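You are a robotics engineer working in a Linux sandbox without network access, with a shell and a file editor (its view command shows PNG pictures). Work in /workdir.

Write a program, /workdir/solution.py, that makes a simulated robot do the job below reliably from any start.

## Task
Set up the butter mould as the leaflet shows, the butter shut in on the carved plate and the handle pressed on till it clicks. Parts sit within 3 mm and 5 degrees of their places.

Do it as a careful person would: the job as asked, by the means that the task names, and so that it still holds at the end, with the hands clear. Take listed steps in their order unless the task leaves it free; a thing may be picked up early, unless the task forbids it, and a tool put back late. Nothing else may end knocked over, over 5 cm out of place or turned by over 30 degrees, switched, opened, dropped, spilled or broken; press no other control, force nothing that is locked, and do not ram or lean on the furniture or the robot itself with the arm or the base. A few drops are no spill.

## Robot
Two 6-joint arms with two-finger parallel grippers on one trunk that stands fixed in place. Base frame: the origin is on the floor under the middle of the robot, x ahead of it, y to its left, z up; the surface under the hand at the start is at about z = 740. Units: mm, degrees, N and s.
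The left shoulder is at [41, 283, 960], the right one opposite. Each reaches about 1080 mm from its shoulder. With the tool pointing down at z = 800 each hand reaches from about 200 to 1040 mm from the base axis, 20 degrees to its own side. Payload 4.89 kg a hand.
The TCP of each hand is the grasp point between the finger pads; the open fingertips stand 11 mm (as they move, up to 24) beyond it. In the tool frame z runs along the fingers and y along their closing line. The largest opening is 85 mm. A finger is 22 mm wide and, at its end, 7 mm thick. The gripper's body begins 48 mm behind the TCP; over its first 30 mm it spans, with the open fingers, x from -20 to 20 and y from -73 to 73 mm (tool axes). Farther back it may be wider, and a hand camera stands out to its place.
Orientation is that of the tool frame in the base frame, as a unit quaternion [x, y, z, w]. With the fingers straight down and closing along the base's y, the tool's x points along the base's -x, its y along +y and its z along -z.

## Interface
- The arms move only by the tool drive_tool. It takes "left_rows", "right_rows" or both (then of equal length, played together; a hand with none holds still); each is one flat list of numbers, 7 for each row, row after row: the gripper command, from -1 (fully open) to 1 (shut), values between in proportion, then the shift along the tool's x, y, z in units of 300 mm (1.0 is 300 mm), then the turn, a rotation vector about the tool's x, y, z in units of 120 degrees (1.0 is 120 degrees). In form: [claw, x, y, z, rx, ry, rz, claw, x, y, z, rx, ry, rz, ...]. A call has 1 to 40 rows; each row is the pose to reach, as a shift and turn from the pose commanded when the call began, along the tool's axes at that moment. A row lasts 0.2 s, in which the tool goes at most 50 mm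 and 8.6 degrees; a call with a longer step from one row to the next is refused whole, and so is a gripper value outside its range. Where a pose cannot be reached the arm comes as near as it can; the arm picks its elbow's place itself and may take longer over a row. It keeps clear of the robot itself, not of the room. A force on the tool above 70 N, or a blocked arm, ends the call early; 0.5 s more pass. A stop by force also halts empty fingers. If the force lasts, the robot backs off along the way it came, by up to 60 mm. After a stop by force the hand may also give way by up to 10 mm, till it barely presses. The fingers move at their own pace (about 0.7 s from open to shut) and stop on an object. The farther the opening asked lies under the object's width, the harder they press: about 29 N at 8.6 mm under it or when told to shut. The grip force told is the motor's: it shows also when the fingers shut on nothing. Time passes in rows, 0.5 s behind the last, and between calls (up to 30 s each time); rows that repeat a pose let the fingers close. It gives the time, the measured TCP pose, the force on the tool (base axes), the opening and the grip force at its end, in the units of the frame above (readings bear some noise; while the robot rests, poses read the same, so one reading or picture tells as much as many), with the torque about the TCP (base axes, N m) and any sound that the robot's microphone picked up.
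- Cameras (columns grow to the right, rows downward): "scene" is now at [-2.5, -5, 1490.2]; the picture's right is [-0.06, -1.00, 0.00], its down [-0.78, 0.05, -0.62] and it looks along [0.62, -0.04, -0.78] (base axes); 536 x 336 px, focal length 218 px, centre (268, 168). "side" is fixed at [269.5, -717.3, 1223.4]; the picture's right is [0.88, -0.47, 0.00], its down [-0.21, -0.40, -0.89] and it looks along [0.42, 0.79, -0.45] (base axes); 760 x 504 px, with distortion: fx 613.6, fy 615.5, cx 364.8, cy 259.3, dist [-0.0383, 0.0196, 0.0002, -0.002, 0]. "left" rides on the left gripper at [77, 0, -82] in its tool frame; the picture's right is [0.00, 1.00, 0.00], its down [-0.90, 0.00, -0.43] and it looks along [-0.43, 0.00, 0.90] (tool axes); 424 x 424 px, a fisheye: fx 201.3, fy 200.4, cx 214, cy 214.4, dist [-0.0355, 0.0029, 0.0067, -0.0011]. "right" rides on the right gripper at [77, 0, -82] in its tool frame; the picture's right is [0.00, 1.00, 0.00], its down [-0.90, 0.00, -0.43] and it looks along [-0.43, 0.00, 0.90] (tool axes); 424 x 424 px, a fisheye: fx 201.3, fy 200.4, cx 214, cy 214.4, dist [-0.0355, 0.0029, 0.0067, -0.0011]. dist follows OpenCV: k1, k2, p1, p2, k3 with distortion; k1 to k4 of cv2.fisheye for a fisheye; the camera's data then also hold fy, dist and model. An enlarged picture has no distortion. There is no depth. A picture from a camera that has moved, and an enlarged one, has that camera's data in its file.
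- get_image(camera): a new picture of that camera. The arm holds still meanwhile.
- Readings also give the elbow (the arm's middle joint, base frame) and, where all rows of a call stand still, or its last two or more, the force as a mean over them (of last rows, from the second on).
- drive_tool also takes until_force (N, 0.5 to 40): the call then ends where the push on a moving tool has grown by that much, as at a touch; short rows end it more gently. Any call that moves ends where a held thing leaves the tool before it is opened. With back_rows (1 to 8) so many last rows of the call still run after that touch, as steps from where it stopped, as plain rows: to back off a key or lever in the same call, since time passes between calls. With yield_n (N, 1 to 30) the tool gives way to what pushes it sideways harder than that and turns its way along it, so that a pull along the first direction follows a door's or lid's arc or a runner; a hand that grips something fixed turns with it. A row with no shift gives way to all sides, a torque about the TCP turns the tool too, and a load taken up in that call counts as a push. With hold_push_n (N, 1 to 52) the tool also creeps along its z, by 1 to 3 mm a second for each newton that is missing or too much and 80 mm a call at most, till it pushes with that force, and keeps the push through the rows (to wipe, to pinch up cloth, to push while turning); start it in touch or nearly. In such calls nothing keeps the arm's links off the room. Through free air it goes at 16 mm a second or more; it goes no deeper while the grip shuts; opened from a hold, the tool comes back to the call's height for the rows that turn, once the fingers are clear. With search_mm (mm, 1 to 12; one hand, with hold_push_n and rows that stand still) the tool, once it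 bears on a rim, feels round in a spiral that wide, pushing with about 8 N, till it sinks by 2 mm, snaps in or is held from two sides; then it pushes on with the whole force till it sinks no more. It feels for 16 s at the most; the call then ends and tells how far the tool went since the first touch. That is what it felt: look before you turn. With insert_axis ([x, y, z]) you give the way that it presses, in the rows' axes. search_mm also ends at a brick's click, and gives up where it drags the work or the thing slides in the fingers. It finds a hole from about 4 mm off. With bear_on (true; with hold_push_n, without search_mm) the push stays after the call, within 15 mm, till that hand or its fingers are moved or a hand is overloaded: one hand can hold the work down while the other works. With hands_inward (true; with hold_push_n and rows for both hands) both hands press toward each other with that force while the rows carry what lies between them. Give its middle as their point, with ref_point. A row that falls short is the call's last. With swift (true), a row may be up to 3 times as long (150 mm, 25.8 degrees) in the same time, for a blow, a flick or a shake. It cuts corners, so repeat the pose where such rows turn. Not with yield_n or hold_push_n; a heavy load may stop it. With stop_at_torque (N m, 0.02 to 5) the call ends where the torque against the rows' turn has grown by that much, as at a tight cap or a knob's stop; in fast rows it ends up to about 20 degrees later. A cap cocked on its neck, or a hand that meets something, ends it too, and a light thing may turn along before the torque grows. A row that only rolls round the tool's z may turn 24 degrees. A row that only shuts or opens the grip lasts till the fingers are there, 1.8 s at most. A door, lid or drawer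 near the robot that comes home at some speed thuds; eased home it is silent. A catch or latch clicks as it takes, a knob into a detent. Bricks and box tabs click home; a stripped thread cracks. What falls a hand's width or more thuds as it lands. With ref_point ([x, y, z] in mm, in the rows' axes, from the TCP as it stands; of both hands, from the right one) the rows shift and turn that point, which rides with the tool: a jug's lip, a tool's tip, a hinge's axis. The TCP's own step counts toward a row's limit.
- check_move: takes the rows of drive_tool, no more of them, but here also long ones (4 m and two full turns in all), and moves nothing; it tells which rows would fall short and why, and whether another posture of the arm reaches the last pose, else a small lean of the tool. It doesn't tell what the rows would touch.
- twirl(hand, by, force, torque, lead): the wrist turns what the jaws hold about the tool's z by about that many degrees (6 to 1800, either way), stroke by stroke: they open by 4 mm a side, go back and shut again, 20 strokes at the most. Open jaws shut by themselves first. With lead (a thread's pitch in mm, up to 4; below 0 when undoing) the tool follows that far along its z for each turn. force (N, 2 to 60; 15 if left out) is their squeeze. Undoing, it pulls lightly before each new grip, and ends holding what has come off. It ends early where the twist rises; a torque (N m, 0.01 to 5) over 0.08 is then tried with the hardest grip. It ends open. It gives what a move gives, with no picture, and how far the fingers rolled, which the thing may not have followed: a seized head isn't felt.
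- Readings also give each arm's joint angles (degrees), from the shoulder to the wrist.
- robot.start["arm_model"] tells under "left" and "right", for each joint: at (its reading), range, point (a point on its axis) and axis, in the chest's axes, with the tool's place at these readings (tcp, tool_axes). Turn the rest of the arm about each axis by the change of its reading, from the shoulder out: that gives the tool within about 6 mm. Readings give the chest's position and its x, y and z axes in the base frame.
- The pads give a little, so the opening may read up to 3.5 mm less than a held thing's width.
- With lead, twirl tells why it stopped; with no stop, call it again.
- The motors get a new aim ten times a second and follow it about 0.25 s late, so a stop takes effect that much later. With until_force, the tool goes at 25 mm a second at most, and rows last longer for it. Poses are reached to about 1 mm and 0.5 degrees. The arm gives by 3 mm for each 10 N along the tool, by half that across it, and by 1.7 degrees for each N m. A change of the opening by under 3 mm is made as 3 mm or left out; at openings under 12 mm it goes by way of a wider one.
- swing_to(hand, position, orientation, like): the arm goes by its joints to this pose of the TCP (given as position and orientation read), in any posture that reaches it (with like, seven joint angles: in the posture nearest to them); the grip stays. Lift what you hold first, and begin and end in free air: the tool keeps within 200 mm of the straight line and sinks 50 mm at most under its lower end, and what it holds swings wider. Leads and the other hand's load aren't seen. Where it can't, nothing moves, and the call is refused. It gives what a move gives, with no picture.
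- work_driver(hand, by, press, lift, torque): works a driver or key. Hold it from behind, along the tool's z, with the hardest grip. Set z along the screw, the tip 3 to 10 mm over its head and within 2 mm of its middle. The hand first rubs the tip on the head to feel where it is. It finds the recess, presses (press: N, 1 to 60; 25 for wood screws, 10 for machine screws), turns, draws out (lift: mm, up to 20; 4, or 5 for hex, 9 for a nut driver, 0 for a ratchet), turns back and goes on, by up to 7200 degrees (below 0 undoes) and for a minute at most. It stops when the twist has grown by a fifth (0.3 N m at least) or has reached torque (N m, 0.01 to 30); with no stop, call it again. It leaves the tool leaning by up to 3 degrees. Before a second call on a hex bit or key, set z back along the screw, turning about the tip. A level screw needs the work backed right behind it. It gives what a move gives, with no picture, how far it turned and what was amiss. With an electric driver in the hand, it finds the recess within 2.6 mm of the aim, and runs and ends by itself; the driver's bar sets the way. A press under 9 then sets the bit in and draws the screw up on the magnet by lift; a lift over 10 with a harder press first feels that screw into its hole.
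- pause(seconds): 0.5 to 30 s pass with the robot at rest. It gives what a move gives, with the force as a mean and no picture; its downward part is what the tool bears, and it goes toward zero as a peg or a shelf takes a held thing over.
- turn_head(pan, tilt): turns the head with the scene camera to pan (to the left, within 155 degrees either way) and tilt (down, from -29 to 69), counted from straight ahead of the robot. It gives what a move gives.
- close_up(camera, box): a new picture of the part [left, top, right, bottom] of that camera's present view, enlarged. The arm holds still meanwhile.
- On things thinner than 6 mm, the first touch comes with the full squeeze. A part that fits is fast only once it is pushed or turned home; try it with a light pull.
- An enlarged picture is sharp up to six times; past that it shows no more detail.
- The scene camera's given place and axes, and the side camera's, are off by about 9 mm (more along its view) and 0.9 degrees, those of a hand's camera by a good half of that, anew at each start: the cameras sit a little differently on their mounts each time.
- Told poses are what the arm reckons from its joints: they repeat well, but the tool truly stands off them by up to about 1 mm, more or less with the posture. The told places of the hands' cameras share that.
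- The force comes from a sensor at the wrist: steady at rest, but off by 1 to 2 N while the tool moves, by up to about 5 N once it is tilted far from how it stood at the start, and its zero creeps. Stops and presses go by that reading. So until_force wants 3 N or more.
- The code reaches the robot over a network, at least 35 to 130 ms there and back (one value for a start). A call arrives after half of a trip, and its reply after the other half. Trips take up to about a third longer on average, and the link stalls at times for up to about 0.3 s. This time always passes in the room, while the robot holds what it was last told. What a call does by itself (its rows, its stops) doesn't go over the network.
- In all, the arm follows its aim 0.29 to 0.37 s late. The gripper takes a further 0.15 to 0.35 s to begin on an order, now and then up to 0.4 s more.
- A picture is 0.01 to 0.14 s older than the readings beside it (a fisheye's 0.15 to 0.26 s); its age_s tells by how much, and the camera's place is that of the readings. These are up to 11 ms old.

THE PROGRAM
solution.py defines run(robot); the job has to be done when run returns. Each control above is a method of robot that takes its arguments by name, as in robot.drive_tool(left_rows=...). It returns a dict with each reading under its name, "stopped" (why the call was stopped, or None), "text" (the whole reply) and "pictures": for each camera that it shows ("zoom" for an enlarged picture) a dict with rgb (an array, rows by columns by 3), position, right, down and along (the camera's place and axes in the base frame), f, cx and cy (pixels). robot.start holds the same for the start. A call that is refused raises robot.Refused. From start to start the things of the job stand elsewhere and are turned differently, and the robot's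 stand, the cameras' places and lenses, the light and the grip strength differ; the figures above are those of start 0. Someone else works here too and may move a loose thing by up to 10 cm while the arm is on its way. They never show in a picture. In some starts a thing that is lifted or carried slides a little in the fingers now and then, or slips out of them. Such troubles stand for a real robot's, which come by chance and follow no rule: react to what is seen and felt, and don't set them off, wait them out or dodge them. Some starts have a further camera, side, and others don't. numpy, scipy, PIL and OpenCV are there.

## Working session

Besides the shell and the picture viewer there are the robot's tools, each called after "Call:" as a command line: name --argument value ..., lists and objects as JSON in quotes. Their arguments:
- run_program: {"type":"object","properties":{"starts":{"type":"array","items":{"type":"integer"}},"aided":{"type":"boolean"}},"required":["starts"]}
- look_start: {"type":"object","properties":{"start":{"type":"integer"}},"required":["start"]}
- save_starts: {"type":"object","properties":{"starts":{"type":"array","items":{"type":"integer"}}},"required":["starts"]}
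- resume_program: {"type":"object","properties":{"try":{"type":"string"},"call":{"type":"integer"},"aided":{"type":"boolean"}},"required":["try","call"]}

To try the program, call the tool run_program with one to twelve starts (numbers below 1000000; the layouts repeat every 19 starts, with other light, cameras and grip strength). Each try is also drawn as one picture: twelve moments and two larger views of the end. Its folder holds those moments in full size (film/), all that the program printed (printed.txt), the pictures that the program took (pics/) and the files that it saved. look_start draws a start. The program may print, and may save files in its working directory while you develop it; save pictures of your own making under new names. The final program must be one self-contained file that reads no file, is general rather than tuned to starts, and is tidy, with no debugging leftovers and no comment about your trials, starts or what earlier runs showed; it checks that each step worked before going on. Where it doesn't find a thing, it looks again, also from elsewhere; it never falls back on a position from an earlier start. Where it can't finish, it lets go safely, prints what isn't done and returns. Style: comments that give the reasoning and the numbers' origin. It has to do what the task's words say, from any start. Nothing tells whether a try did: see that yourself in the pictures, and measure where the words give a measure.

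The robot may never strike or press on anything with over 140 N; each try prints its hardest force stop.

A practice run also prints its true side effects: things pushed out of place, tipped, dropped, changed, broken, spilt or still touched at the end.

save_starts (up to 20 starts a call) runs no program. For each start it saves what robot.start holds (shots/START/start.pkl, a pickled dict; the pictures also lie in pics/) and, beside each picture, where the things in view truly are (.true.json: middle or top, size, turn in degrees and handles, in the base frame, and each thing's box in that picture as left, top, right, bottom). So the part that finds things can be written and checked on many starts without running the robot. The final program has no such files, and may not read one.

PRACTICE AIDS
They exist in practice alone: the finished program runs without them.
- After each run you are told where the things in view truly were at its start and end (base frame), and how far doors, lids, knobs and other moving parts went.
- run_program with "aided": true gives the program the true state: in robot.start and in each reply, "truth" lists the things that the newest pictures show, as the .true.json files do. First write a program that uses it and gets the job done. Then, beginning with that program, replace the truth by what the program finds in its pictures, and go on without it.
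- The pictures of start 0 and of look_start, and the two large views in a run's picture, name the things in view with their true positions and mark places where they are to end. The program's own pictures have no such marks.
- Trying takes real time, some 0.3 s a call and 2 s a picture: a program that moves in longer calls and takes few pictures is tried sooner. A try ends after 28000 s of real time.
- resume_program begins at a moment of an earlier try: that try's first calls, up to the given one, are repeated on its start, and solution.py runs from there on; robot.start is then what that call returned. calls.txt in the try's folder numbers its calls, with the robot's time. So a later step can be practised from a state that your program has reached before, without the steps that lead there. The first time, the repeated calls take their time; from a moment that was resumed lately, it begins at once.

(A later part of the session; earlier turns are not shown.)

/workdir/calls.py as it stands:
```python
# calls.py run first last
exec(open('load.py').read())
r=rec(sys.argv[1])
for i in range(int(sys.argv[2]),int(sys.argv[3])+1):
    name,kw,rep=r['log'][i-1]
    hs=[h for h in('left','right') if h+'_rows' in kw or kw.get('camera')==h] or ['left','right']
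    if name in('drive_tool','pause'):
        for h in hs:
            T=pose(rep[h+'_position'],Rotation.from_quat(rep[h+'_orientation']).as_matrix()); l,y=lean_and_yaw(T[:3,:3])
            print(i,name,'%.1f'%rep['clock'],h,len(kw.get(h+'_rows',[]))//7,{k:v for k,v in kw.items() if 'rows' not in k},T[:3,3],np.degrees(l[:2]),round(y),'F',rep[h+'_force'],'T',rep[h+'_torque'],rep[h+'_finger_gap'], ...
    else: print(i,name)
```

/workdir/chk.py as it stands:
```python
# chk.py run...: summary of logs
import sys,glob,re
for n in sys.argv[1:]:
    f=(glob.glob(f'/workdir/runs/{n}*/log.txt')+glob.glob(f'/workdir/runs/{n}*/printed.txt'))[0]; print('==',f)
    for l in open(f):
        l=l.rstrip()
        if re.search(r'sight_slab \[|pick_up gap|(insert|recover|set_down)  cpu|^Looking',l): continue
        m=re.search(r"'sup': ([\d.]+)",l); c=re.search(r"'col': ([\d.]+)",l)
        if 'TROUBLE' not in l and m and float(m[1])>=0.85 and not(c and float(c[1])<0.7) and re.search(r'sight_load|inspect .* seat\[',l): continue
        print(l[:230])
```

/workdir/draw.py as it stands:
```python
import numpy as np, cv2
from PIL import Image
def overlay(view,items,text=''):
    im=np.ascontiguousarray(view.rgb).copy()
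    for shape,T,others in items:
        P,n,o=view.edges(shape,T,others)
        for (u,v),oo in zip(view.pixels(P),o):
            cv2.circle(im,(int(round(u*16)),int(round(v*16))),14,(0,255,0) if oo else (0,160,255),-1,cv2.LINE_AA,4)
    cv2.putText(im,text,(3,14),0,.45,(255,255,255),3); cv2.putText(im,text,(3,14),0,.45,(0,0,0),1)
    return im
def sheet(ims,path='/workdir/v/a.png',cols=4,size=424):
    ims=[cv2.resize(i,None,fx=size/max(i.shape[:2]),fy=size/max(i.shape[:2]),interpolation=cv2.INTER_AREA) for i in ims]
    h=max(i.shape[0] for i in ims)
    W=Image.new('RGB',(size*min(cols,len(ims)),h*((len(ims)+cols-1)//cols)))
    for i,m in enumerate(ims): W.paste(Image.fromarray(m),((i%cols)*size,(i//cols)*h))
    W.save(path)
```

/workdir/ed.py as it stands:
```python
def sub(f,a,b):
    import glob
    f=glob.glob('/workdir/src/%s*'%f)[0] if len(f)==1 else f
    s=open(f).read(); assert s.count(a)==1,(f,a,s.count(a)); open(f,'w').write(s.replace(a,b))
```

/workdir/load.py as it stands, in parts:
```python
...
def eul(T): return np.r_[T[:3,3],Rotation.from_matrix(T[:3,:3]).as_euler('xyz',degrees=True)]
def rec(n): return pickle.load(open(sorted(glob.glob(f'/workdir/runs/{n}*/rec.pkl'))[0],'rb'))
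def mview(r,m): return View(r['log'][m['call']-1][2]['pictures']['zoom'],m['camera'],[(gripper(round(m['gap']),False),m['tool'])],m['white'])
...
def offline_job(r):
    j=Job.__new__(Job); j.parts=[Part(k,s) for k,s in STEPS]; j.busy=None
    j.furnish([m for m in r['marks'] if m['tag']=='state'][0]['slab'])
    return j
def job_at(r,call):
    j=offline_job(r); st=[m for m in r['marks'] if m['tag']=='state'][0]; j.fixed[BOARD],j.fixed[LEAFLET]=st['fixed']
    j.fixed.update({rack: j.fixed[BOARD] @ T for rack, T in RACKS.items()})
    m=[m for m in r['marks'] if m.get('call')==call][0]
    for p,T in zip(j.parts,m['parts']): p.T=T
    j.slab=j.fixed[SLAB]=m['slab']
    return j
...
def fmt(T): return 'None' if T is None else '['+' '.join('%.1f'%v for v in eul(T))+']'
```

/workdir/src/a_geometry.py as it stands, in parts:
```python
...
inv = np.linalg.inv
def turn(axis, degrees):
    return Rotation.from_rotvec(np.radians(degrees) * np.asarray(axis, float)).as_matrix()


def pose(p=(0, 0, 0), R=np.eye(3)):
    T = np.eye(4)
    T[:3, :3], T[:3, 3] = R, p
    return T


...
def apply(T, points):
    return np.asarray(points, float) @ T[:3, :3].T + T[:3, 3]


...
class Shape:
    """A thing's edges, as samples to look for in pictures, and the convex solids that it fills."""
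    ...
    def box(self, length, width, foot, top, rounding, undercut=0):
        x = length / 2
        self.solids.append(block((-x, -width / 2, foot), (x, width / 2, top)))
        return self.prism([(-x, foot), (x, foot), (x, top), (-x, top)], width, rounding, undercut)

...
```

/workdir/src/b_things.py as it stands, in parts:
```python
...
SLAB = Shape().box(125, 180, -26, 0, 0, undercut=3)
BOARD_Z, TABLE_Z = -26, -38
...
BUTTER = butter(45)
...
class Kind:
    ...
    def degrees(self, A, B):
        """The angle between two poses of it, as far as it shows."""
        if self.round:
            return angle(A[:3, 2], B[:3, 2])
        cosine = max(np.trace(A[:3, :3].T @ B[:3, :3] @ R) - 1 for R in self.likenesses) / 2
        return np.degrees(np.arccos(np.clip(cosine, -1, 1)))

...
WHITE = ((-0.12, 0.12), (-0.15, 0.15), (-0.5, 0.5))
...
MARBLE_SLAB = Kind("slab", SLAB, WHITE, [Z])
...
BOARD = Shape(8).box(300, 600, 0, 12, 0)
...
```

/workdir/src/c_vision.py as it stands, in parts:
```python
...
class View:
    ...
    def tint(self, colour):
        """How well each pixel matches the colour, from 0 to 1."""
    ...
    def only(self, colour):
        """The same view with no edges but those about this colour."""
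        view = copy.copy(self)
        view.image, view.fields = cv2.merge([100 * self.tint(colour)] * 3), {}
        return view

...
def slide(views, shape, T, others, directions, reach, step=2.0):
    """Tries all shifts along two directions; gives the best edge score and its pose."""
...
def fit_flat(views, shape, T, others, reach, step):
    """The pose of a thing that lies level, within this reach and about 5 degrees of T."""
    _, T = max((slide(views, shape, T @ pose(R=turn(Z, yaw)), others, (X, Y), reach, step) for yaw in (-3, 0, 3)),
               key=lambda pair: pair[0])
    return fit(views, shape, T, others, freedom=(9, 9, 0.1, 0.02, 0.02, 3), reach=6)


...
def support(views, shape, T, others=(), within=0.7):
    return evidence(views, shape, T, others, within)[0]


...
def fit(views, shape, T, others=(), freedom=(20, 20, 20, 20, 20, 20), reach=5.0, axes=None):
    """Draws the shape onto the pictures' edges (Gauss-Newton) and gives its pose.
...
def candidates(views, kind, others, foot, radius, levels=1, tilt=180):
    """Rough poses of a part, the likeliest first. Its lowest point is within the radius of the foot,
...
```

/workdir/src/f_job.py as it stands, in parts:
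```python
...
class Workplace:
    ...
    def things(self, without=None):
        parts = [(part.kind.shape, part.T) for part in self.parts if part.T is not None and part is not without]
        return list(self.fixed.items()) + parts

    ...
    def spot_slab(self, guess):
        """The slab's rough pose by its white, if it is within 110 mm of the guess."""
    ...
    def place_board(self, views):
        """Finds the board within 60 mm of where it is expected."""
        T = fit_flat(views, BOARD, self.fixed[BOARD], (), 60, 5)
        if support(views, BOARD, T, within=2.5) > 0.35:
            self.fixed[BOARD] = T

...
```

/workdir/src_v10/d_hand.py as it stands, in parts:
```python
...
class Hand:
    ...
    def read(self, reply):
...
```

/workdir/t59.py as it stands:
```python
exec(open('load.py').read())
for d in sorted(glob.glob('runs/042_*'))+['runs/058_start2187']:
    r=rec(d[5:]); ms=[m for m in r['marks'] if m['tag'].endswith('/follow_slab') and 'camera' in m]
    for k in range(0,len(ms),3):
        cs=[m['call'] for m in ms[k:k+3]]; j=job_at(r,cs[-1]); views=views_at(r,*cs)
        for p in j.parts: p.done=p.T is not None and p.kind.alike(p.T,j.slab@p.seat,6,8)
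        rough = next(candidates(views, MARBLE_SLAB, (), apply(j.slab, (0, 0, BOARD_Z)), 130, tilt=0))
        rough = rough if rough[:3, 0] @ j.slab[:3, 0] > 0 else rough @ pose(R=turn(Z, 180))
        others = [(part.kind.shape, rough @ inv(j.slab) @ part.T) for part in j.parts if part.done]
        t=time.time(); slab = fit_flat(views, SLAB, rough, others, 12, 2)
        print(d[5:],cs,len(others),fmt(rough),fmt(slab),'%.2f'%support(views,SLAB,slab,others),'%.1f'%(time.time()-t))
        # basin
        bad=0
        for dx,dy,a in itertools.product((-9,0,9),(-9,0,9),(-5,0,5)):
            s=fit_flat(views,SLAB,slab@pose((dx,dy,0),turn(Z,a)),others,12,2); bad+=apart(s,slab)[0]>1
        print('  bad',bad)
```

```bash
cd /workdir && head -3 runs/037_start80/log.txt | cut -c1-200; cat > t65.py <<'E'
exec(open('load.py').read())
r=rec('037_start80'); S=[m for m in r['marks'] if m['tag']=='state'][0]['slab']
m=[m for m in r['marks'] if 'camera' in m][0]; v=mview(r,m); views=[v.only(WHITE)]
OLD=Shape().box(125,180,-26,0,0); ims=[]
for sh in (SLAB,OLD):
  MARBLE_SLAB.shape=sh
  for off in ((30,-30,0),(0,0,0),(-20,10,0),(10,20,0),(30,30,0),(-30,-30,0)):
    guess=pose(S[:3,3]+off)
    rough = next(candidates(views, MARBLE_SLAB, (), apply(guess, (0, 0, BOARD_Z)), 110, tilt=0))
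    slab = fit(views, sh, rough, freedom=(10, 10, 10, 0.5, 0.5, 5), reach=25)
    print(off,fmt(inv(S)@rough),fmt(inv(S)@slab),support(views, sh, slab, within=3))
    if not ims: ims=[overlay(v,[(sh,rough,())]),overlay(v,[(sh,slab,())]),np.uint8(255*np.dstack([v.tint(WHITE)]*3))]
print(v.white)
sheet(ims,cols=3,size=600)
E
python3 t65.py
```

```text
 11    21 calibrate left True [-0.1 -4.9 7.2 0.2 0.2 0.2] slab [734.9 100.1 778.9 -0.0 -0.0 -0.2] white [179. 177. 165.] cpu 0
 18    37 calibrate right True [-0.9 -0.3 -11.2 -0.4 0.1 0.3] slab [735.0 99.8 778.5 -0.0 -0.0 0.0] white [236. 224. 208.] cpu 0
 35    69 take_stock board [50.0 0.4 -38.1 0.0 0.0 -0.1] leaflet [285.3 -86.8 -38.0 -0.0 -0.0 2.4] carved plate[753.8 -49.9 760.9 1.1 0.3 11.7] butter[608.2 -107.0 763.2 23.6 -0.5 -74.4] presser[856.6
(30, -30, 0) [42.7 -11.0 -0.0 0.0 0.0 -0.0] [47.9 -8.6 -8.5 -0.0 0.0 -0.4] 0.7379557911942645
(0, 0, 0) [-0.0 0.0 0.0 0.0 0.0 -0.0] [-0.1 -1.4 12.7 0.2 -0.1 -0.3] 1.0
(-20, 10, 0) [5.3 -2.7 -0.0 0.0 0.0 -0.0] [-0.1 -1.4 12.7 0.2 -0.1 -0.3] 1.0
(10, 20, 0) [41.7 -5.3 -0.0 -0.0 -0.0 175.2] [37.6 -2.1 12.0 -0.1 -0.1 178.7] 0.7849245769221608
(30, 30, 0) [4.7 -1.7 -0.0 0.0 0.0 -0.0] [-0.1 -1.4 12.7 0.2 -0.1 -0.3] 1.0
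(-30, -30, 0) [1.7 -4.7 -0.0 0.0 0.0 -0.0] [-0.1 -1.5 12.7 0.2 -0.1 -0.3] 1.0
(30, -30, 0) [42.7 -11.0 -0.0 0.0 0.0 -0.0] [47.9 -8.6 -8.5 -0.0 0.0 -0.4] 0.7379557911942645
(0, 0, 0) [-0.0 0.0 0.0 0.0 0.0 -0.0] [-0.1 -1.4 12.7 0.2 -0.1 -0.3] 1.0
(-20, 10, 0) [5.3 -2.7 -0.0 0.0 0.0 -0.0] [-0.1 -1.4 12.7 0.2 -0.1 -0.3] 1.0
(10, 20, 0) [41.7 -5.3 -0.0 -0.0 -0.0 175.2] [37.6 -2.1 12.0 -0.1 -0.1 178.7] 0.7849245769221608
(30, 30, 0) [42.7 -8.0 -0.0 -0.0 -0.0 175.2] [45.2 -6.6 -2.4 0.1 0.0 179.6] 0.6700380837045065
(-30, -30, 0) [1.7 -4.7 -0.0 0.0 0.0 -0.0] [-0.1 -1.5 12.7 0.2 -0.1 -0.3] 1.0
[182. 180. 168.]
```

View /workdir/v/a.png

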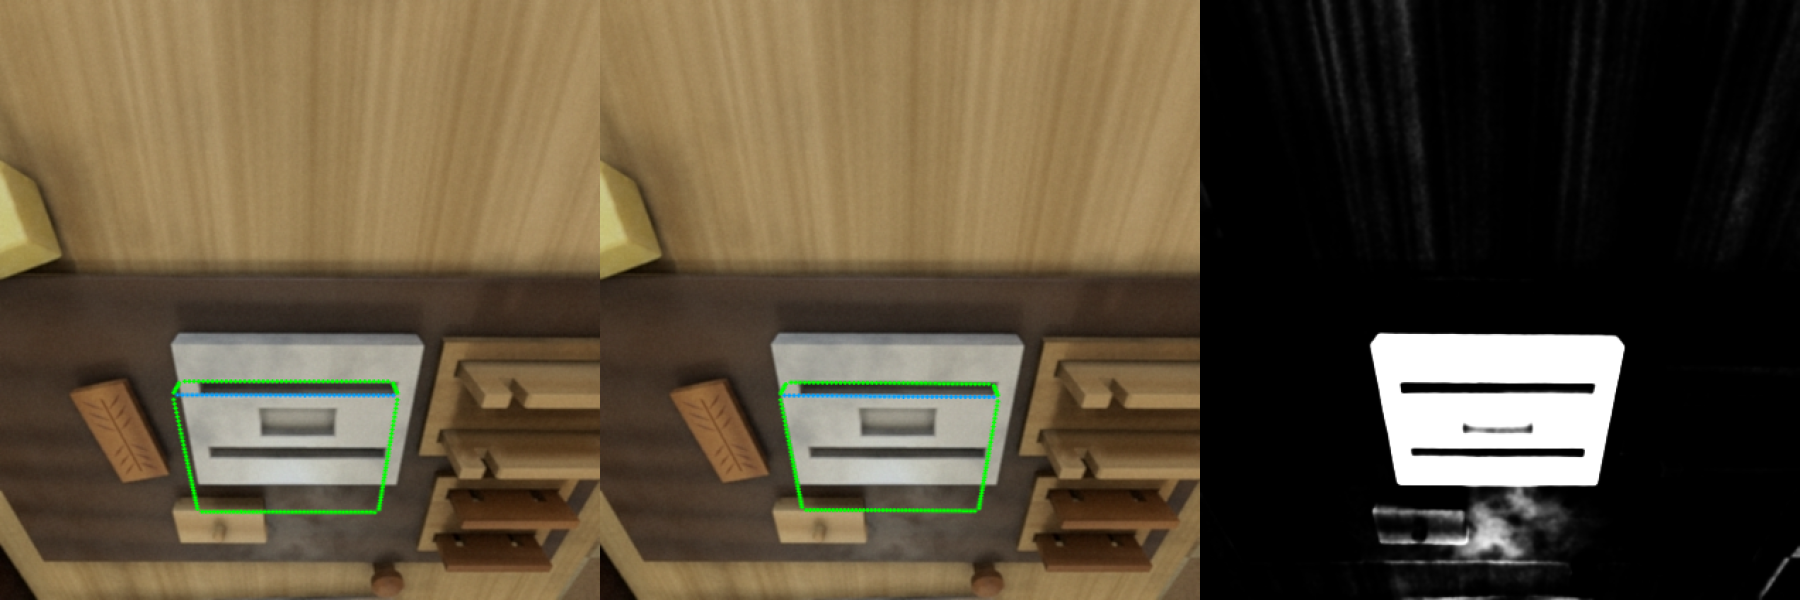

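```bash
cd /workdir && cat > t66.py <<'E'
exec(open('load.py').read())
rng=np.random.default_rng(0); tot=np.zeros(4,int)
for d in sorted(glob.glob('runs/03[2-9]_*')+glob.glob('runs/04[0127]_*')+glob.glob('runs/058_*'))[int(sys.argv[1])::2]:
    try: r=rec(d[5:]+'/../'+d[5:])
    except Exception as e: continue
    st=[m for m in r['marks'] if m['tag']=='state']
    if not st: continue
    S=st[0]['slab']; m=[m for m in r['marks'] if 'camera' in m][0]; views=[mview(r,m).only(WHITE)]
    row=[]
    for k in range(8):
        guess=pose(S[:3,3]+(*rng.uniform(-40,40,2),0))
        fits=[fit(views, SLAB, T, freedom=(10, 10, 10, 0.5, 0.5, 5), reach=25) for T in itertools.islice(candidates(views, MARBLE_SLAB, (), apply(guess, (0, 0, BOARD_Z)), 110, tilt=0),8)]
        sup=[support(views, SLAB, T, within=3) for T in fits]; ok=[np.linalg.norm((T-S)[:2,3])<20 and MARBLE_SLAB.degrees(T,S)<4 for T in fits]
        b=int(np.argmax(sup)); tot+=[1,ok[0],ok[b],any(ok)]
        if not ok[0] or not ok[b] or sup[b]<.9: print(d[5:],k,np.round(sup,2),np.int8(ok))
print(tot)
E
(python3 t66.py 0 > /tmp/o0 2>&1 & python3 t66.py 1 > /tmp/o1 2>&1; wait); cat /tmp/o0 /tmp/o1
```

```text
037_start80 7 [0.74 0.59 0.7  0.6  0.45 0.54 0.44 0.48] [0 0 0 0 0 0 0 0]
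[296 295 295 295]
[280 280 280 280]
```

```bash
cd /workdir && PYTHONPATH=. python3 - <<'E'
from ed import sub
sub('c','''def fit_flat(views, shape, T, others, reach, step):
    """The pose of a thing that lies level, within this reach and about 5 degrees of T."""
    _, T = max((slide(views, shape, T @ pose(R=turn(Z, yaw)), others, (X, Y), reach, step) for yaw in (-3, 0, 3)),
''','''def fit_flat(views, shape, T, others=()):
    """The pose of a thing that lies level, within 60 mm and about 5 degrees of T."""
    _, T = max((slide(views, shape, T @ pose(R=turn(Z, yaw)), others, (X, Y), 60, 4) for yaw in (-3, 0, 3)),
''')
sub('f','fit_flat(views, BOARD, self.fixed[BOARD], (), 60, 5)','fit_flat(views, BOARD, self.fixed[BOARD])')
sub('f','fit_flat(views, SLAB, rough, others, 12, 2)','fit_flat(views, SLAB, rough, others)')
sub('f','''        slab = fit(views, SLAB, rough, freedom=(10, 10, 10, 0.5, 0.5, 5), reach=25)
''','''        # A groove may have been taken for its edge, which puts it about 40 mm off.
        fits = (fit(views, SLAB, rough @ pose(x * X), freedom=(10, 10, 10, 0.5, 0.5, 5), reach=25) for x in (0, -40, 40))
        slab = max(fits, key=lambda T: support(views, SLAB, T, within=3))
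''')
E
sed -i 's/, 12, 2)/)/; s/,others,12,2)/,others)/; s/itertools.product((-9,0,9),(-9,0,9),(-5,0,5))/itertools.product((-45,7,45),(-45,-9,30),(-5,1.5,5))/' t59.py; python3 t59.py
cat > t67.py <<'E'
exec(open('load.py').read())
rng=np.random.default_rng(1); tot=np.zeros(2,int)
for d in sorted(glob.glob('runs/03[2-9]_*')+glob.glob('runs/04[0127]_*')+glob.glob('runs/058_*'))[int(sys.argv[1])::2]:
    try: r=rec(d[5:]+'/../'+d[5:])
    except Exception as e: continue
    st=[m for m in r['marks'] if m['tag']=='state']
    if not st: continue
    S=st[0]['slab']; m=[m for m in r['marks'] if 'camera' in m][0]; v=mview(r,m)
    j=offline_job(r); j.look=lambda *a:[v]
    for k in range(40 if '037_start80' in d else 4):
        T=j.spot_slab(pose(S[:3,3]+(*rng.uniform(-40,40,2),0)))
        ok=T is not None and np.linalg.norm((T-S)[:2,3])<20 and MARBLE_SLAB.degrees(T,S)<4; tot+=[1,ok]
        if not ok: print(d,fmt(T))
    views=[mview(r,m) for m in r['marks'] if m['tag']=='/take_stock' and 'camera' in m]
    j.place_board(views); e=eul(inv(st[0]['fixed'][0])@j.fixed[BOARD])
    if np.abs(e).max()>0.5: print(d,'board',e)
print(tot)
E
(python3 t67.py 0 > /tmp/o0 2>&1 & python3 t67.py 1 > /tmp/o1 2>&1; wait); cat /tmp/o0 /tmp/o1
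```

```text
042_start101 [64, 66, 68] 0 [640.1 49.8 778.4 0.0 0.0 0.0] [641.8 48.6 778.4 0.0 0.0 1.8] 1.00 0.2
  bad 0
042_start101 [124, 126, 128] 1 [578.5 48.5 778.5 0.0 0.0 0.0] [578.5 48.2 778.4 -0.0 0.0 0.1] 0.58 0.2
  bad 21
042_start101 [292, 294, 296] 1 [577.6 47.7 777.9 0.0 0.0 0.0] [576.4 47.8 777.9 -0.0 -0.0 0.7] 0.70 0.2
  bad 3
042_start102 [243, 245, 247] 6 [691.7 -56.4 779.0 0.0 0.0 -4.8] [694.9 -54.6 779.0 -0.0 0.0 -4.5] 0.91 0.2
  bad 0
042_start105 [62, 64, 66] 0 [630.0 48.8 779.2 0.0 0.0 0.0] [637.2 47.9 779.2 0.0 -0.0 -1.0] 0.92 0.2
  bad 0
042_start105 [89, 91, 93] 0 [630.0 48.8 779.2 0.0 0.0 0.0] [636.4 49.0 779.2 -0.0 -0.0 -1.0] 0.98 0.2
  bad 0
042_start107 [65, 67, 69] 0 [748.2 50.2 778.1 0.0 0.0 0.0] [750.2 51.1 778.1 0.0 -0.0 1.2] 1.00 0.2
  bad 0
042_start107 [512, 514, 516] 5 [781.9 51.6 778.0 0.0 0.0 0.0] [786.4 52.2 778.1 0.0 0.0 1.4] 0.88 0.3
  bad 2
042_start95 [476, 478, 480] 0 [547.5 -49.3 779.0 0.0 0.0 0.0] [548.9 -48.3 779.0 0.0 0.0 -0.8] 1.00 0.2
  bad 0
042_start95 [590, 592, 594] 3 [491.9 -48.7 779.1 0.0 0.0 0.0] [493.2 -49.0 779.1 -0.0 0.0 -0.6] 0.91 0.2
  bad 0
058_start2187 [83, 85, 88] 0 [778.7 49.3 778.4 0.0 0.0 0.0] [784.8 48.7 778.4 -0.0 -0.0 0.0] 1.00 0.2
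  bad 0
[184 184]
[140 140]
```

```bash
cd /workdir; grep -n "butter" runs/058_start2079/log.txt | cut -c1-220; cat > t68.py <<'E'
exec(open('load.py').read())
r=rec('058_start2079')
ms=[m for m in r['marks'] if 'camera' in m and 200<m['call']<235]
print([(m['call'],m['tag']) for m in ms])
ims=[]
for m in ms:
    if 'inspect' in m['tag']:
        j=job_at(r,m['call']); v=mview(r,m); p=j.parts[5]
        ims.append(overlay(v,[(BUTTER,j.slab@p.seat,j.things(p))],str(m['call'])))
sheet(ims,cols=3,size=600)
E
python3 t68.py
```

```text
3: 35    66 take_stock board [50.5 -0.3 -38.0 -0.0 0.0 -0.0] leaflet [254.0 -3.0 -38.0 -0.0 0.0 0.0] carved plate[601.9 -255.1 759.4 -0.0 0.2 136.9] butter[828.9 -104.7 767.5 0.3 -0.7 53.0] presser[822.5 30.4 770.0 -0.4 
71:184   352 inspect butter True [828.5 -104.6 768.8 0.2 -0.0 52.8] {'sup': 1.0, 'col': 0.88, 'rgb': '0.02 0.10 -0.50 -0.34 -0.08 0.10'} cpu 1
82:212   399 search butter[685.6 -54.2 809.6 2.5 4.4 88.7] cpu 13
84:212   399 inspect butter True seat[-3.9 -0.0 4.9 2.5 4.4 -1.1] {'sup': 1.0} cpu 13
86:212   399 shove TROUBLE there is no way to take the butter {'sup': 1.0}
88:220   445 search butter[685.3 -54.4 811.1 0.9 2.0 88.7] cpu 12
90:220   445 inspect butter True seat[-4.0 0.1 6.3 0.9 2.0 -1.1] {'sup': 0.99} cpu 13
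92:220   445 shove TROUBLE there is no way to take the butter {'sup': 0.99}
95:229   492 inspect butter True seat[-3.2 -0.2 3.3 3.6 -0.2 -0.4] {'sup': 0.99} cpu 1
[(202, '/insert/sight_load'), (203, '/insert'), (208, '/find/inspect'), (210, '/find/inspect'), (212, '/find/inspect'), (216, '/find/inspect'), (218, '/find/inspect'), (220, '/find/inspect'), (225, '/find/inspect'), (227, '/find/inspect'), (229, '/find/inspect'), (231, '/square_up')]
```

View /workdir/v/a.png

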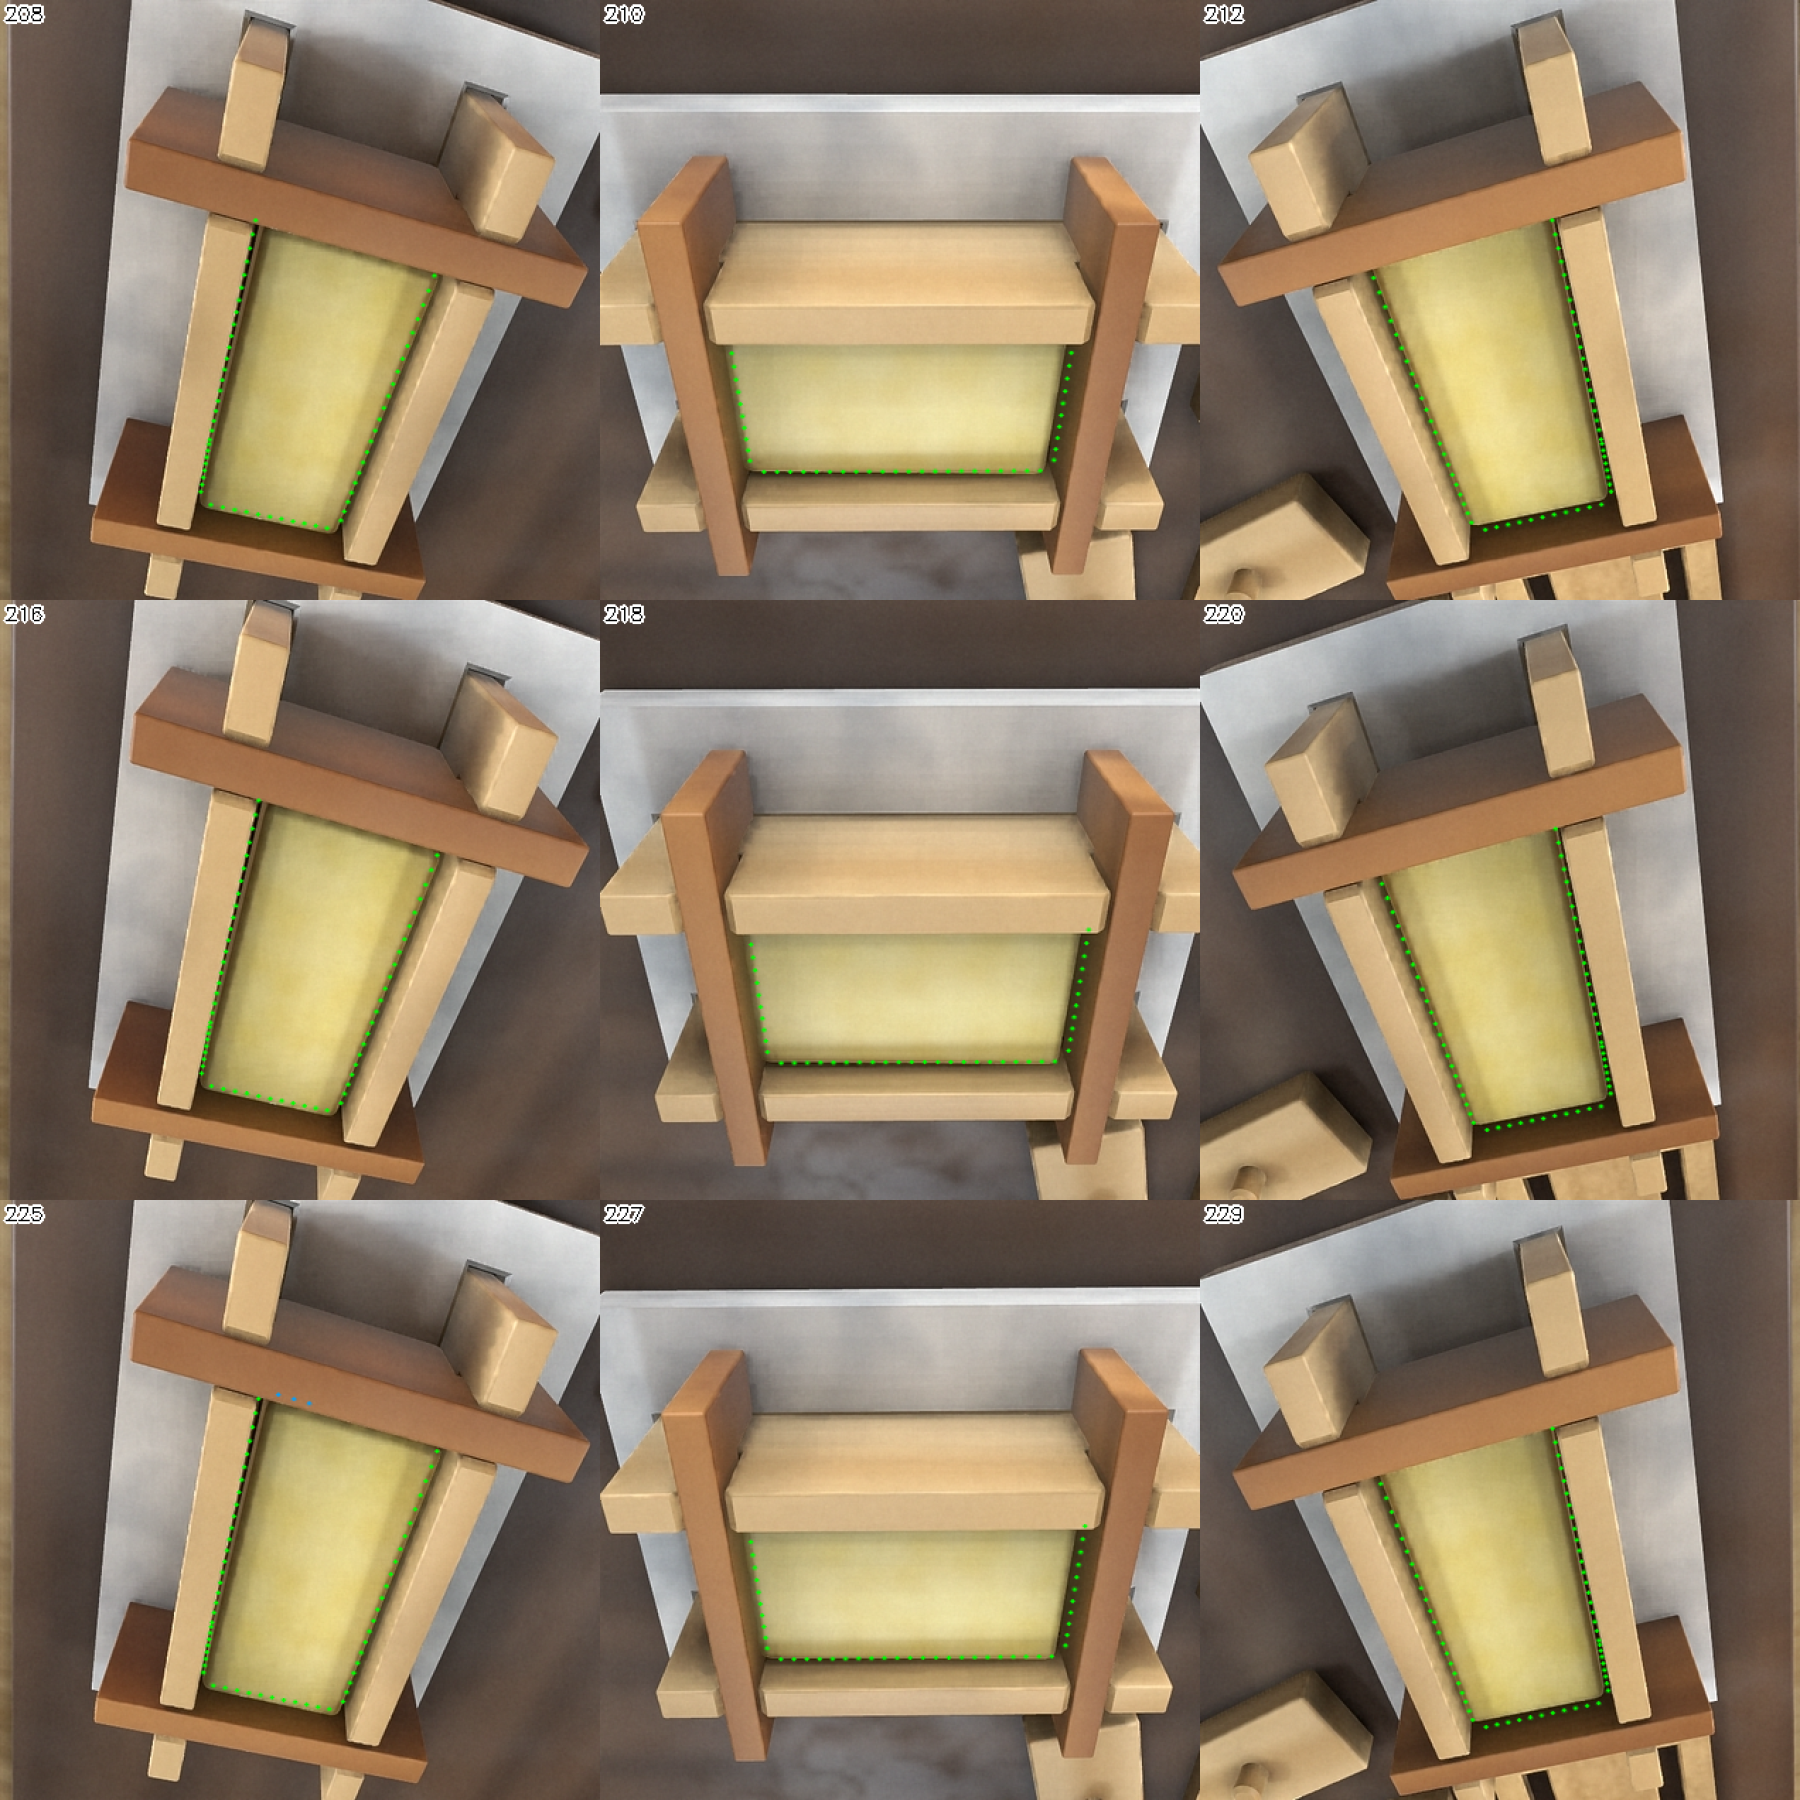

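```bash
cd /workdir && PYTHONPATH=. python3 - <<'E'
from ed import sub
sub('g','''            # Between the walls only the butter's top shows well. Any way but flat on the plate, that is 11 mm higher.
''','''            # Between the walls only the butter's top shows, and faintly. It has to be below theirs, 12 mm higher up;
            # the presser's height will then tell whether it lies flat.
''')
sub('g','-7 < z < 6 + higher','-7 < z < max(12, 6 + higher)')
E
python3 chk.py 058_start2154 | cut -c1-200; sed -n 54,62p runs/047_start1004/log.txt | cut -c1-220; python3 calls.py 047_start1004 157 164 | cut -c1-420
```

```text
== /workdir/runs/058_start2154/log.txt
 11    20 calibrate right True [0.4 6.4 -5.6 -0.3 0.0 -0.1] slab [634.5 -49.9 778.1 -0.0 0.0 -0.2] white [210.5 208.  215. ] cpu 0
 18    36 calibrate left True [1.4 0.6 0.6 -0.1 -0.0 0.4] slab [634.4 -50.4 779.5 -0.0 -0.0 -0.2] white [255. 255. 255.] cpu 1
 35    65 take_stock board [49.5 -0.5 -38.1 0.0 -0.0 0.0] leaflet [286.2 -72.0 -38.0 0.0 0.0 -2.0] carved plate[748.3 -22.8 761.1 -0.6 -0.5 -81.4] butter[491.6 -209.1 756.8 0.3 -0.1 93.9] presser[559.
 39    97 inspect carved plate True [748.9 -21.8 760.9 0.5 -0.0 -81.0] {'sup': 1.0, 'col': 0.88, 'rgb': '0.27 0.33 -0.37 -0.27 -0.71 -0.34'} cpu 0
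 40    97 plan right seat=True up=[0. 0. 1.] roll=0 w=46 open=70 lean=0 yaw=-81 held=[0.0 0.0 23.6 180.0 0.0 180.0] cpu 5
 67   145 search long side cpu 19
 67   145 inspect long side False None {'sup': 0.0, 'col': 0.2, 'rgb': '0.37 0.44 -0.53 -0.45 -0.82 -0.47'} cpu 19
 73   177 search long side[654.3 149.5 786.1 0.4 -0.1 89.8] cpu 18
 80   210 search long side[654.5 149.6 786.4 0.0 0.0 89.7] cpu 10
 80   210 inspect long side True [654.5 149.6 786.4 0.0 0.0 89.7] {'sup': 0.95, 'col': 0.3, 'rgb': '0.00 0.40 -0.47 -0.30 -0.64 0.01'} cpu 11
 81   210 plan left seat=True up=[0. 0. 1.] roll=0 w=10 open=34 lean=0 yaw=90 held=[0.0 0.0 35.9 180.0 0.0 180.0] cpu 2
 87   231 sight_load held [0.6 0.4 35.9 -179.8 0.0 -179.9] [653.9 149.7 816.8 0.4 -0.1 89.6] {'col': 0.55, 'sup': 0.94, 'rgb': '0.06 0.40 -0.39 -0.33 -1.26 -0.06'} F -1.5 sq 43.1 cpu 1
 89   235 sight_load held [0.6 0.5 35.8 -179.6 -0.5 -179.8] seat[-0.4 0.1 34.7 0.3 0.6 0.2] {'col': 0.63, 'sup': 0.95, 'rgb': '0.09 0.38 -0.38 -0.32 -1.39 -0.08'} F 0.1 sq 42.9 cpu 1
 92   238 sight_load held [1.0 0.6 35.2 -179.4 -0.6 -179.8] seat[-0.6 -0.4 19.3 0.5 0.2 0.2] {'col': 0.63, 'sup': 0.92, 'rgb': '0.09 0.37 -0.37 -0.32 -1.26 -0.08'} F 0.4 sq 42.5 cpu 1
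 96   245 sight_load held [0.4 0.5 36.1 -179.7 0.0 -179.8] seat[0.3 0.1 -0.8 0.1 -0.3 0.1] {'col': 0.52, 'sup': 0.87, 'rgb': '0.05 0.37 -0.37 -0.32 -1.54 -0.04'} F 6.0 sq 42.2 cpu 1
103   258 inspect long side True seat[0.1 -0.1 -0.7 -0.5 -0.1 0.3] {'sup': 0.76} cpu 1
107   266 inspect long side True [594.2 149.5 786.5 0.3 0.0 89.9] {'sup': 0.93, 'col': 0.64, 'rgb': '0.03 0.18 -0.41 -0.32 -0.18 -0.03'} cpu 0
108   266 plan left seat=True up=[0. 0. 1.] roll=0 w=10 open=34 lean=0 yaw=90 held=[0.0 0.0 35.9 180.0 0.0 180.0] cpu 0
114   277 sight_load held [0.6 0.1 35.7 179.7 -0.4 -179.8] [593.8 149.8 816.5 0.2 0.1 89.6] {'col': 0.58, 'sup': 0.92, 'rgb': '0.07 0.39 -0.39 -0.34 -1.39 -0.07'} F -0.2 sq 43.0 cpu 1
116   281 sight_load held [0.8 -0.1 39.8 179.5 -0.6 180.0] seat[-0.5 0.6 29.7 -0.0 0.2 -0.0] {'col': 0.44, 'sup': 0.94, 'rgb': '0.01 0.37 -0.37 -0.33 -1.32 0.00'} F -0.8 sq 42.6 cpu 1
119   284 sight_load held [1.0 -0.2 39.5 179.3 -0.9 -179.9] seat[-0.1 0.1 18.5 -0.2 0.6 -0.1] {'col': 0.34, 'sup': 0.94, 'rgb': '0.00 0.39 -0.37 -0.24 -1.57 0.01'} F 0.6 sq 42.9 cpu 1
123   291 sight_load held [1.7 0.1 38.5 179.7 -1.2 -179.8] seat[-1.5 -0.4 1.1 0.7 0.6 0.1] {'col': 0.48, 'sup': 0.9, 'rgb': '0.00 0.38 -0.37 -0.31 -1.63 0.01'} F 4.1 sq 43.0 cpu 1
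130   304 search long side cpu 21
130   304 inspect long side False None {'sup': 0.0, 'col': 0.49, 'rgb': '0.03 0.32 -0.40 -0.27 -0.53 -0.02'} cpu 22
136   338 search long side cpu 31
162   418 search long side[605.2 -50.5 799.1 -0.9 -1.3 90.1] [868.2 -169.8 806.4 60.3 -47.0 -144.3] cpu 45
173   469 inspect short end True [719.6 149.7 780.7 -0.3 -0.2 90.0] {'sup': 0.99, 'col': 0.91, 'rgb': '0.31 0.51 -0.56 -0.37 -0.62 -0.30'} cpu 0
174   469 plan left seat=True up=[0. 0. 1.] roll=0 w=10 open=34 lean=0 yaw=90 held=[0.0 0.0 29.9 180.0 0.0 180.0] cpu 2
182   487 sight_load held [-0.8 0.2 39.5 -179.8 -0.5 -179.8] seat[0.3 0.2 77.2 0.0 0.5 0.2] {'col': 0.45, 'sup': 0.97, 'rgb': '0.20 0.42 -0.42 -0.07 -0.49 -0.23'} F 0.4 sq 43.3 cpu 0
185   489 sight_load held [-0.8 0.2 39.3 -179.8 -0.6 -179.8] seat[-0.2 -0.0 62.4 0.0 -0.0 0.1] {'col': 0.45, 'sup': 0.97, 'rgb': '0.20 0.42 -0.41 -0.07 -0.48 -0.22'} F 0.5 sq 43.4 cpu 1
189   497 sight_load held [-0.7 0.3 39.4 -179.7 -0.6 -179.8] seat[0.5 -0.2 -0.5 0.1 0.2 0.0] {'col': 0.44, 'sup': 0.97, 'rgb': '0.21 0.47 -0.44 -0.09 -0.60 -0.22'} F 4.9 sq 42.6 cpu 1
202   522 inspect short end True [779.5 149.5 780.8 -0.4 -0.2 90.0] {'sup': 1.0, 'col': 0.98, 'rgb': '0.37 0.54 -0.56 -0.35 -0.65 -0.36'} cpu 0
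203   522 plan left seat=True up=[0. 0. 1.] roll=0 w=10 open=34 lean=0 yaw=90 held=[0.0 0.0 29.9 180.0 0.0 180.0] cpu 0
   [210] stopped in row 11 (left hand): the held thing left the tool
210   536 insert TROUBLE the short end slipped out of the fingers {'col': 0.94, 'sup': 0.98, 'rgb': '0.45 0.49 -0.47 -0.31 -1.85 -0.66'}
218   551 search short end[723.4 91.1 792.6 0.1 0.3 54.0] cpu 7
225   572 inspect short end True [723.6 91.3 792.8 0.1 0.1 54.2] {'sup': 0.99, 'col': 0.96, 'rgb': '0.39 0.55 -0.58 -0.39 -0.66 -0.38'} cpu 0
226   572 plan left seat=True up=[0. 0. 1.] roll=0 w=10 open=34 lean=0 yaw=54 held=[0.0 0.0 29.9 180.0 0.0 180.0] cpu 0
234   586 sight_load held [-0.2 0.1 29.7 179.7 -0.1 -179.8] seat[0.4 -0.6 77.6 0.1 0.2 0.3] {'col': 0.42, 'sup': 0.98, 'rgb': '0.19 0.52 -0.52 -0.05 -0.87 -0.37'} F -0.1 sq 42.8 cpu 0
237   589 sight_load held [-0.2 0.1 28.9 179.7 0.1 -179.9] seat[0.3 -0.1 62.4 0.1 -0.5 -0.1] {'col': 0.42, 'sup': 0.98, 'rgb': '0.20 0.51 -0.51 -0.05 -0.78 -0.29'} F 0.6 sq 42.3 cpu 0
241   597 sight_load held [-0.2 0.4 29.9 179.8 -0.1 179.9] seat[0.3 0.1 -0.3 0.2 0.3 0.1] {'col': 0.45, 'sup': 0.98, 'rgb': '0.21 0.52 -0.53 -0.07 -0.83 -0.35'} F 7.8 sq 42.9 cpu 0
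248   607 inspect short end True seat[-0.4 0.4 -1.0 0.2 0.1 -0.2] {'sup': 0.73} cpu 0
252   614 astray ['seat[-0.0 -0.6 -0.2 0.8 -0.4 179.9]', 'seat[-0.0 -0.3 -0.6 0.0 0.0 0.1]', 'seat[-0.2 0.2 -0.6 0.4 -0.5 0.2]', 'seat[0.3 -0.4 -0.8 -0.2 0.4 -0.0]', 'seat[0.2 0.2 -1.0 -0.0 0.3 -0.0]'
259   630 inspect butter True [491.7 -208.7 757.2 0.5 -0.2 94.0] {'sup': 1.0, 'col': 0.94, 'rgb': '0.05 0.07 -0.46 -0.34 -0.02 0.06'} cpu 1
260   630 plan right seat=True up=[0. 0. 1.] roll=0 w=45 open=69 lean=1 yaw=-86 held=[0.0 0.0 23.7 180.0 0.0 0.0] cpu 3
263   640 pick_up TROUBLE the butter is no longer where it was {'sup': 0.01, 'col': 0.21, 'rgb': '0.17 0.21 -0.40 -0.33 -0.69 -0.36'}
271   653 search butter cpu 18
271   653 inspect butter False None {'sup': 0.0, 'col': 0.21, 'rgb': '0.16 0.21 -0.38 -0.30 -0.78 -0.40'} cpu 18
277   685 search butter[456.2 -268.6 757.1 -1.0 -0.4 93.7] cpu 7
284   706 inspect butter True [456.5 -268.3 756.7 0.0 0.2 93.7] {'sup': 1.0, 'col': 0.94, 'rgb': '0.05 0.07 -0.47 -0.35 -0.11 -0.01'} cpu 1
285   706 plan right seat=True up=[0. 0. 1.] roll=0 w=45 open=69 lean=0 yaw=-86 held=[0.0 0.0 23.7 180.0 0.0 0.0] cpu 1
   [295] heard: thud | stopped in row 9 (right hand): the held thing left the tool
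295   727 insert TROUBLE the butter slipped out of the fingers {'col': 0.91, 'sup': 1.0, 'rgb': '0.07 0.13 -0.50 -0.39 -0.75 -0.10'}
303   740 search butter[477.2 -244.4 757.2 -1.3 -0.3 101.0] cpu 7
309   760 inspect butter True [477.6 -244.4 757.2 0.4 -0.1 101.0] {'sup': 0.98, 'col': 0.95, 'rgb': '0.05 0.07 -0.47 -0.34 -0.06 0.06'} cpu 1
310   760 plan right seat=True up=[0. 0. 1.] roll=0 w=45 open=69 lean=0 yaw=-79 held=[0.0 0.0 23.7 180.0 0.0 0.0] cpu 1
343   816 square_up right cpu 0
347   824 inspect presser True [559.8 -326.8 770.8 0.7 0.6 50.1] {'sup': 0.99, 'col': 0.92, 'rgb': '0.14 0.19 -0.34 -0.24 -0.43 -0.22'} cpu 0
348   824 plan right seat=True up=[0. 0. 1.] roll=0 w=46 open=70 lean=1 yaw=50 held=[-9.0 0.0 11.6 180.0 0.0 180.0] cpu 3
374   867 inspect handle True [664.6 -234.6 773.8 0.0 0.2 5.1] {'sup': 0.98, 'col': 0.87, 'rgb': '0.28 0.41 -0.46 -0.23 -0.94 -0.63'} cpu 0
375   867 plan right seat=True up=[0. 0. 1.] roll=0 w=38 open=62 lean=0 yaw=5 held=[-0.0 0.0 14.5 180.0 0.0 180.0] cpu 1
381   878 sight_load held [-0.2 -0.0 15.1 -180.0 -0.1 -180.0] [664.5 -234.9 802.7 0.2 0.1 5.2] {'col': 0.57, 'sup': 0.96, 'rgb': '0.14 0.42 -0.53 -0.06 -1.10 -0.65'} F -0.5 sq 42.6 cpu 0
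383   882 sight_load held [-0.2 -0.0 15.1 -180.0 -0.1 -180.0] seat[0.3 0.0 37.9 -0.2 0.2 -0.1] {'col': 0.56, 'sup': 0.96, 'rgb': '0.15 0.40 -0.51 -0.07 -0.87 -0.56'} F 0.5 sq 42.1 cpu 1
386   885 sight_load held [-0.2 -0.0 15.1 -180.0 -0.1 -180.0] seat[0.1 -0.7 22.2 -0.2 0.2 -0.1] {'col': 0.56, 'sup': 0.9, 'rgb': '0.15 0.41 -0.51 -0.07 -0.91 -0.61'} F 0.2 sq 42.0 cpu 1
390   890 sight_load held [-0.2 -0.0 15.1 -179.9 -0.2 -180.0] seat[-0.3 -0.5 1.2 0.3 -0.2 -0.1] {'col': 0.49, 'sup': 0.93, 'rgb': '0.15 0.40 -0.49 -0.07 -0.86 -0.53'} F 1.4 sq 42.0 cpu 1
397   900 inspect handle True seat[-1.2 -0.4 1.5 0.0 0.1 139.0] {'sup': 0.76} cpu 0
   [401] heard: snap
402   910 press True cpu 0
408   922 square_up right cpu 0
412   929 astray ['seat[-0.0 -0.6 -0.2 0.8 -0.4 179.9]', 'seat[-0.3 -0.2 -0.5 -0.3 -0.2 0.1]', 'seat[-0.3 0.1 -0.6 0.0 -0.2 0.2]', 'seat[0.0 -0.6 -0.8 0.2 0.2 -0.1]', 'seat[-0.2 0.1 -1.2 -0.3 0.0 0.0]
151   309 plan left seat=True up=[0. 0. 1.] roll=0 w=10 open=34 lean=6 yaw=-90 held=[0.0 0.0 29.9 180.0 -6.0 0.0] cpu 3
157   325 sight_load held [-0.3 0.3 30.1 179.7 -5.3 0.1] [870.6 149.6 809.8 -0.5 -0.8 90.0] {'col': 0.96, 'sup': 1.0, 'rgb': '0.35 0.40 -0.46 -0.38 -1.47 -0.48'} F -1.0 sq 33.0 cpu 1
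157   325 pick_up gap 10.1 33.0 N cpu 1
159   331 sight_load held [-0.6 0.2 30.9 -180.0 -5.6 -0.0] seat[0.2 -0.0 77.8 0.1 0.5 0.3] {'col': 0.53, 'sup': 1.0, 'rgb': '0.16 0.38 -0.48 -0.10 -0.85 -0.43'} F -0.9 sq 32.9 cpu 1
160   331 sight_slab [0.3 -0.1 -0.3 -0.0 -0.0 -0.0] {'sup': 1.0} cpu 0
163   343 insert TROUBLE the left hand could not get to its place {'sup': 1.0}
167   353 sight_load held [-0.8 0.3 35.4 179.9 -6.2 -0.0] [584.9 -131.7 785.2 0.2 0.5 -179.7] {'col': 0.58, 'sup': 0.99, 'rgb': '0.18 0.39 -0.48 -0.13 -0.90 -0.66'} F -0.2 sq 33.1 cpu 0
170   359 set_down  cpu 2
170   359 recover  cpu 2
157 close_up
158 drive_tool 330.7 left 21 {} [ 783.2 -101.   914.9] [ 0.12 -5.16] -180 F [0.7, 0.5, -0.9] T [-0.1, 0.08, 0.0] 10.1 32.9 
159 close_up
160 close_up
161 drive_tool 336.6 left 21 {} [ 782.6 -101.1  909. ] [ 0.22 -5.54] -31 F [0.7, 0.2, -0.7] T [-0.07, 0.11, -0.01] 10.1 32.5 
162 drive_tool 341.2 left 19 {} [ 782.5 -101.   901.9] [-0.03 -5.76] 117 F [0.4, 0.1, -0.8] T [-0.05, 0.04, -0.01] 10.1 32.8 
163 drive_tool 343.0 left 11 {} [783.4 -99.9 900.2] [ 0.14 -5.29] 148 F [0.7, -0.1, -0.8] T [-0.02, 0.09, 0.0] 10.1 32.9 
164 drive_tool 344.8 left 5 {} [ 783.3 -100.1  922.4] [ 0.13 -5.29] 148 F [0.0, 0.1, -1.3] T [-0.05, 0.0, 0.01] 10.1 33.1 
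```

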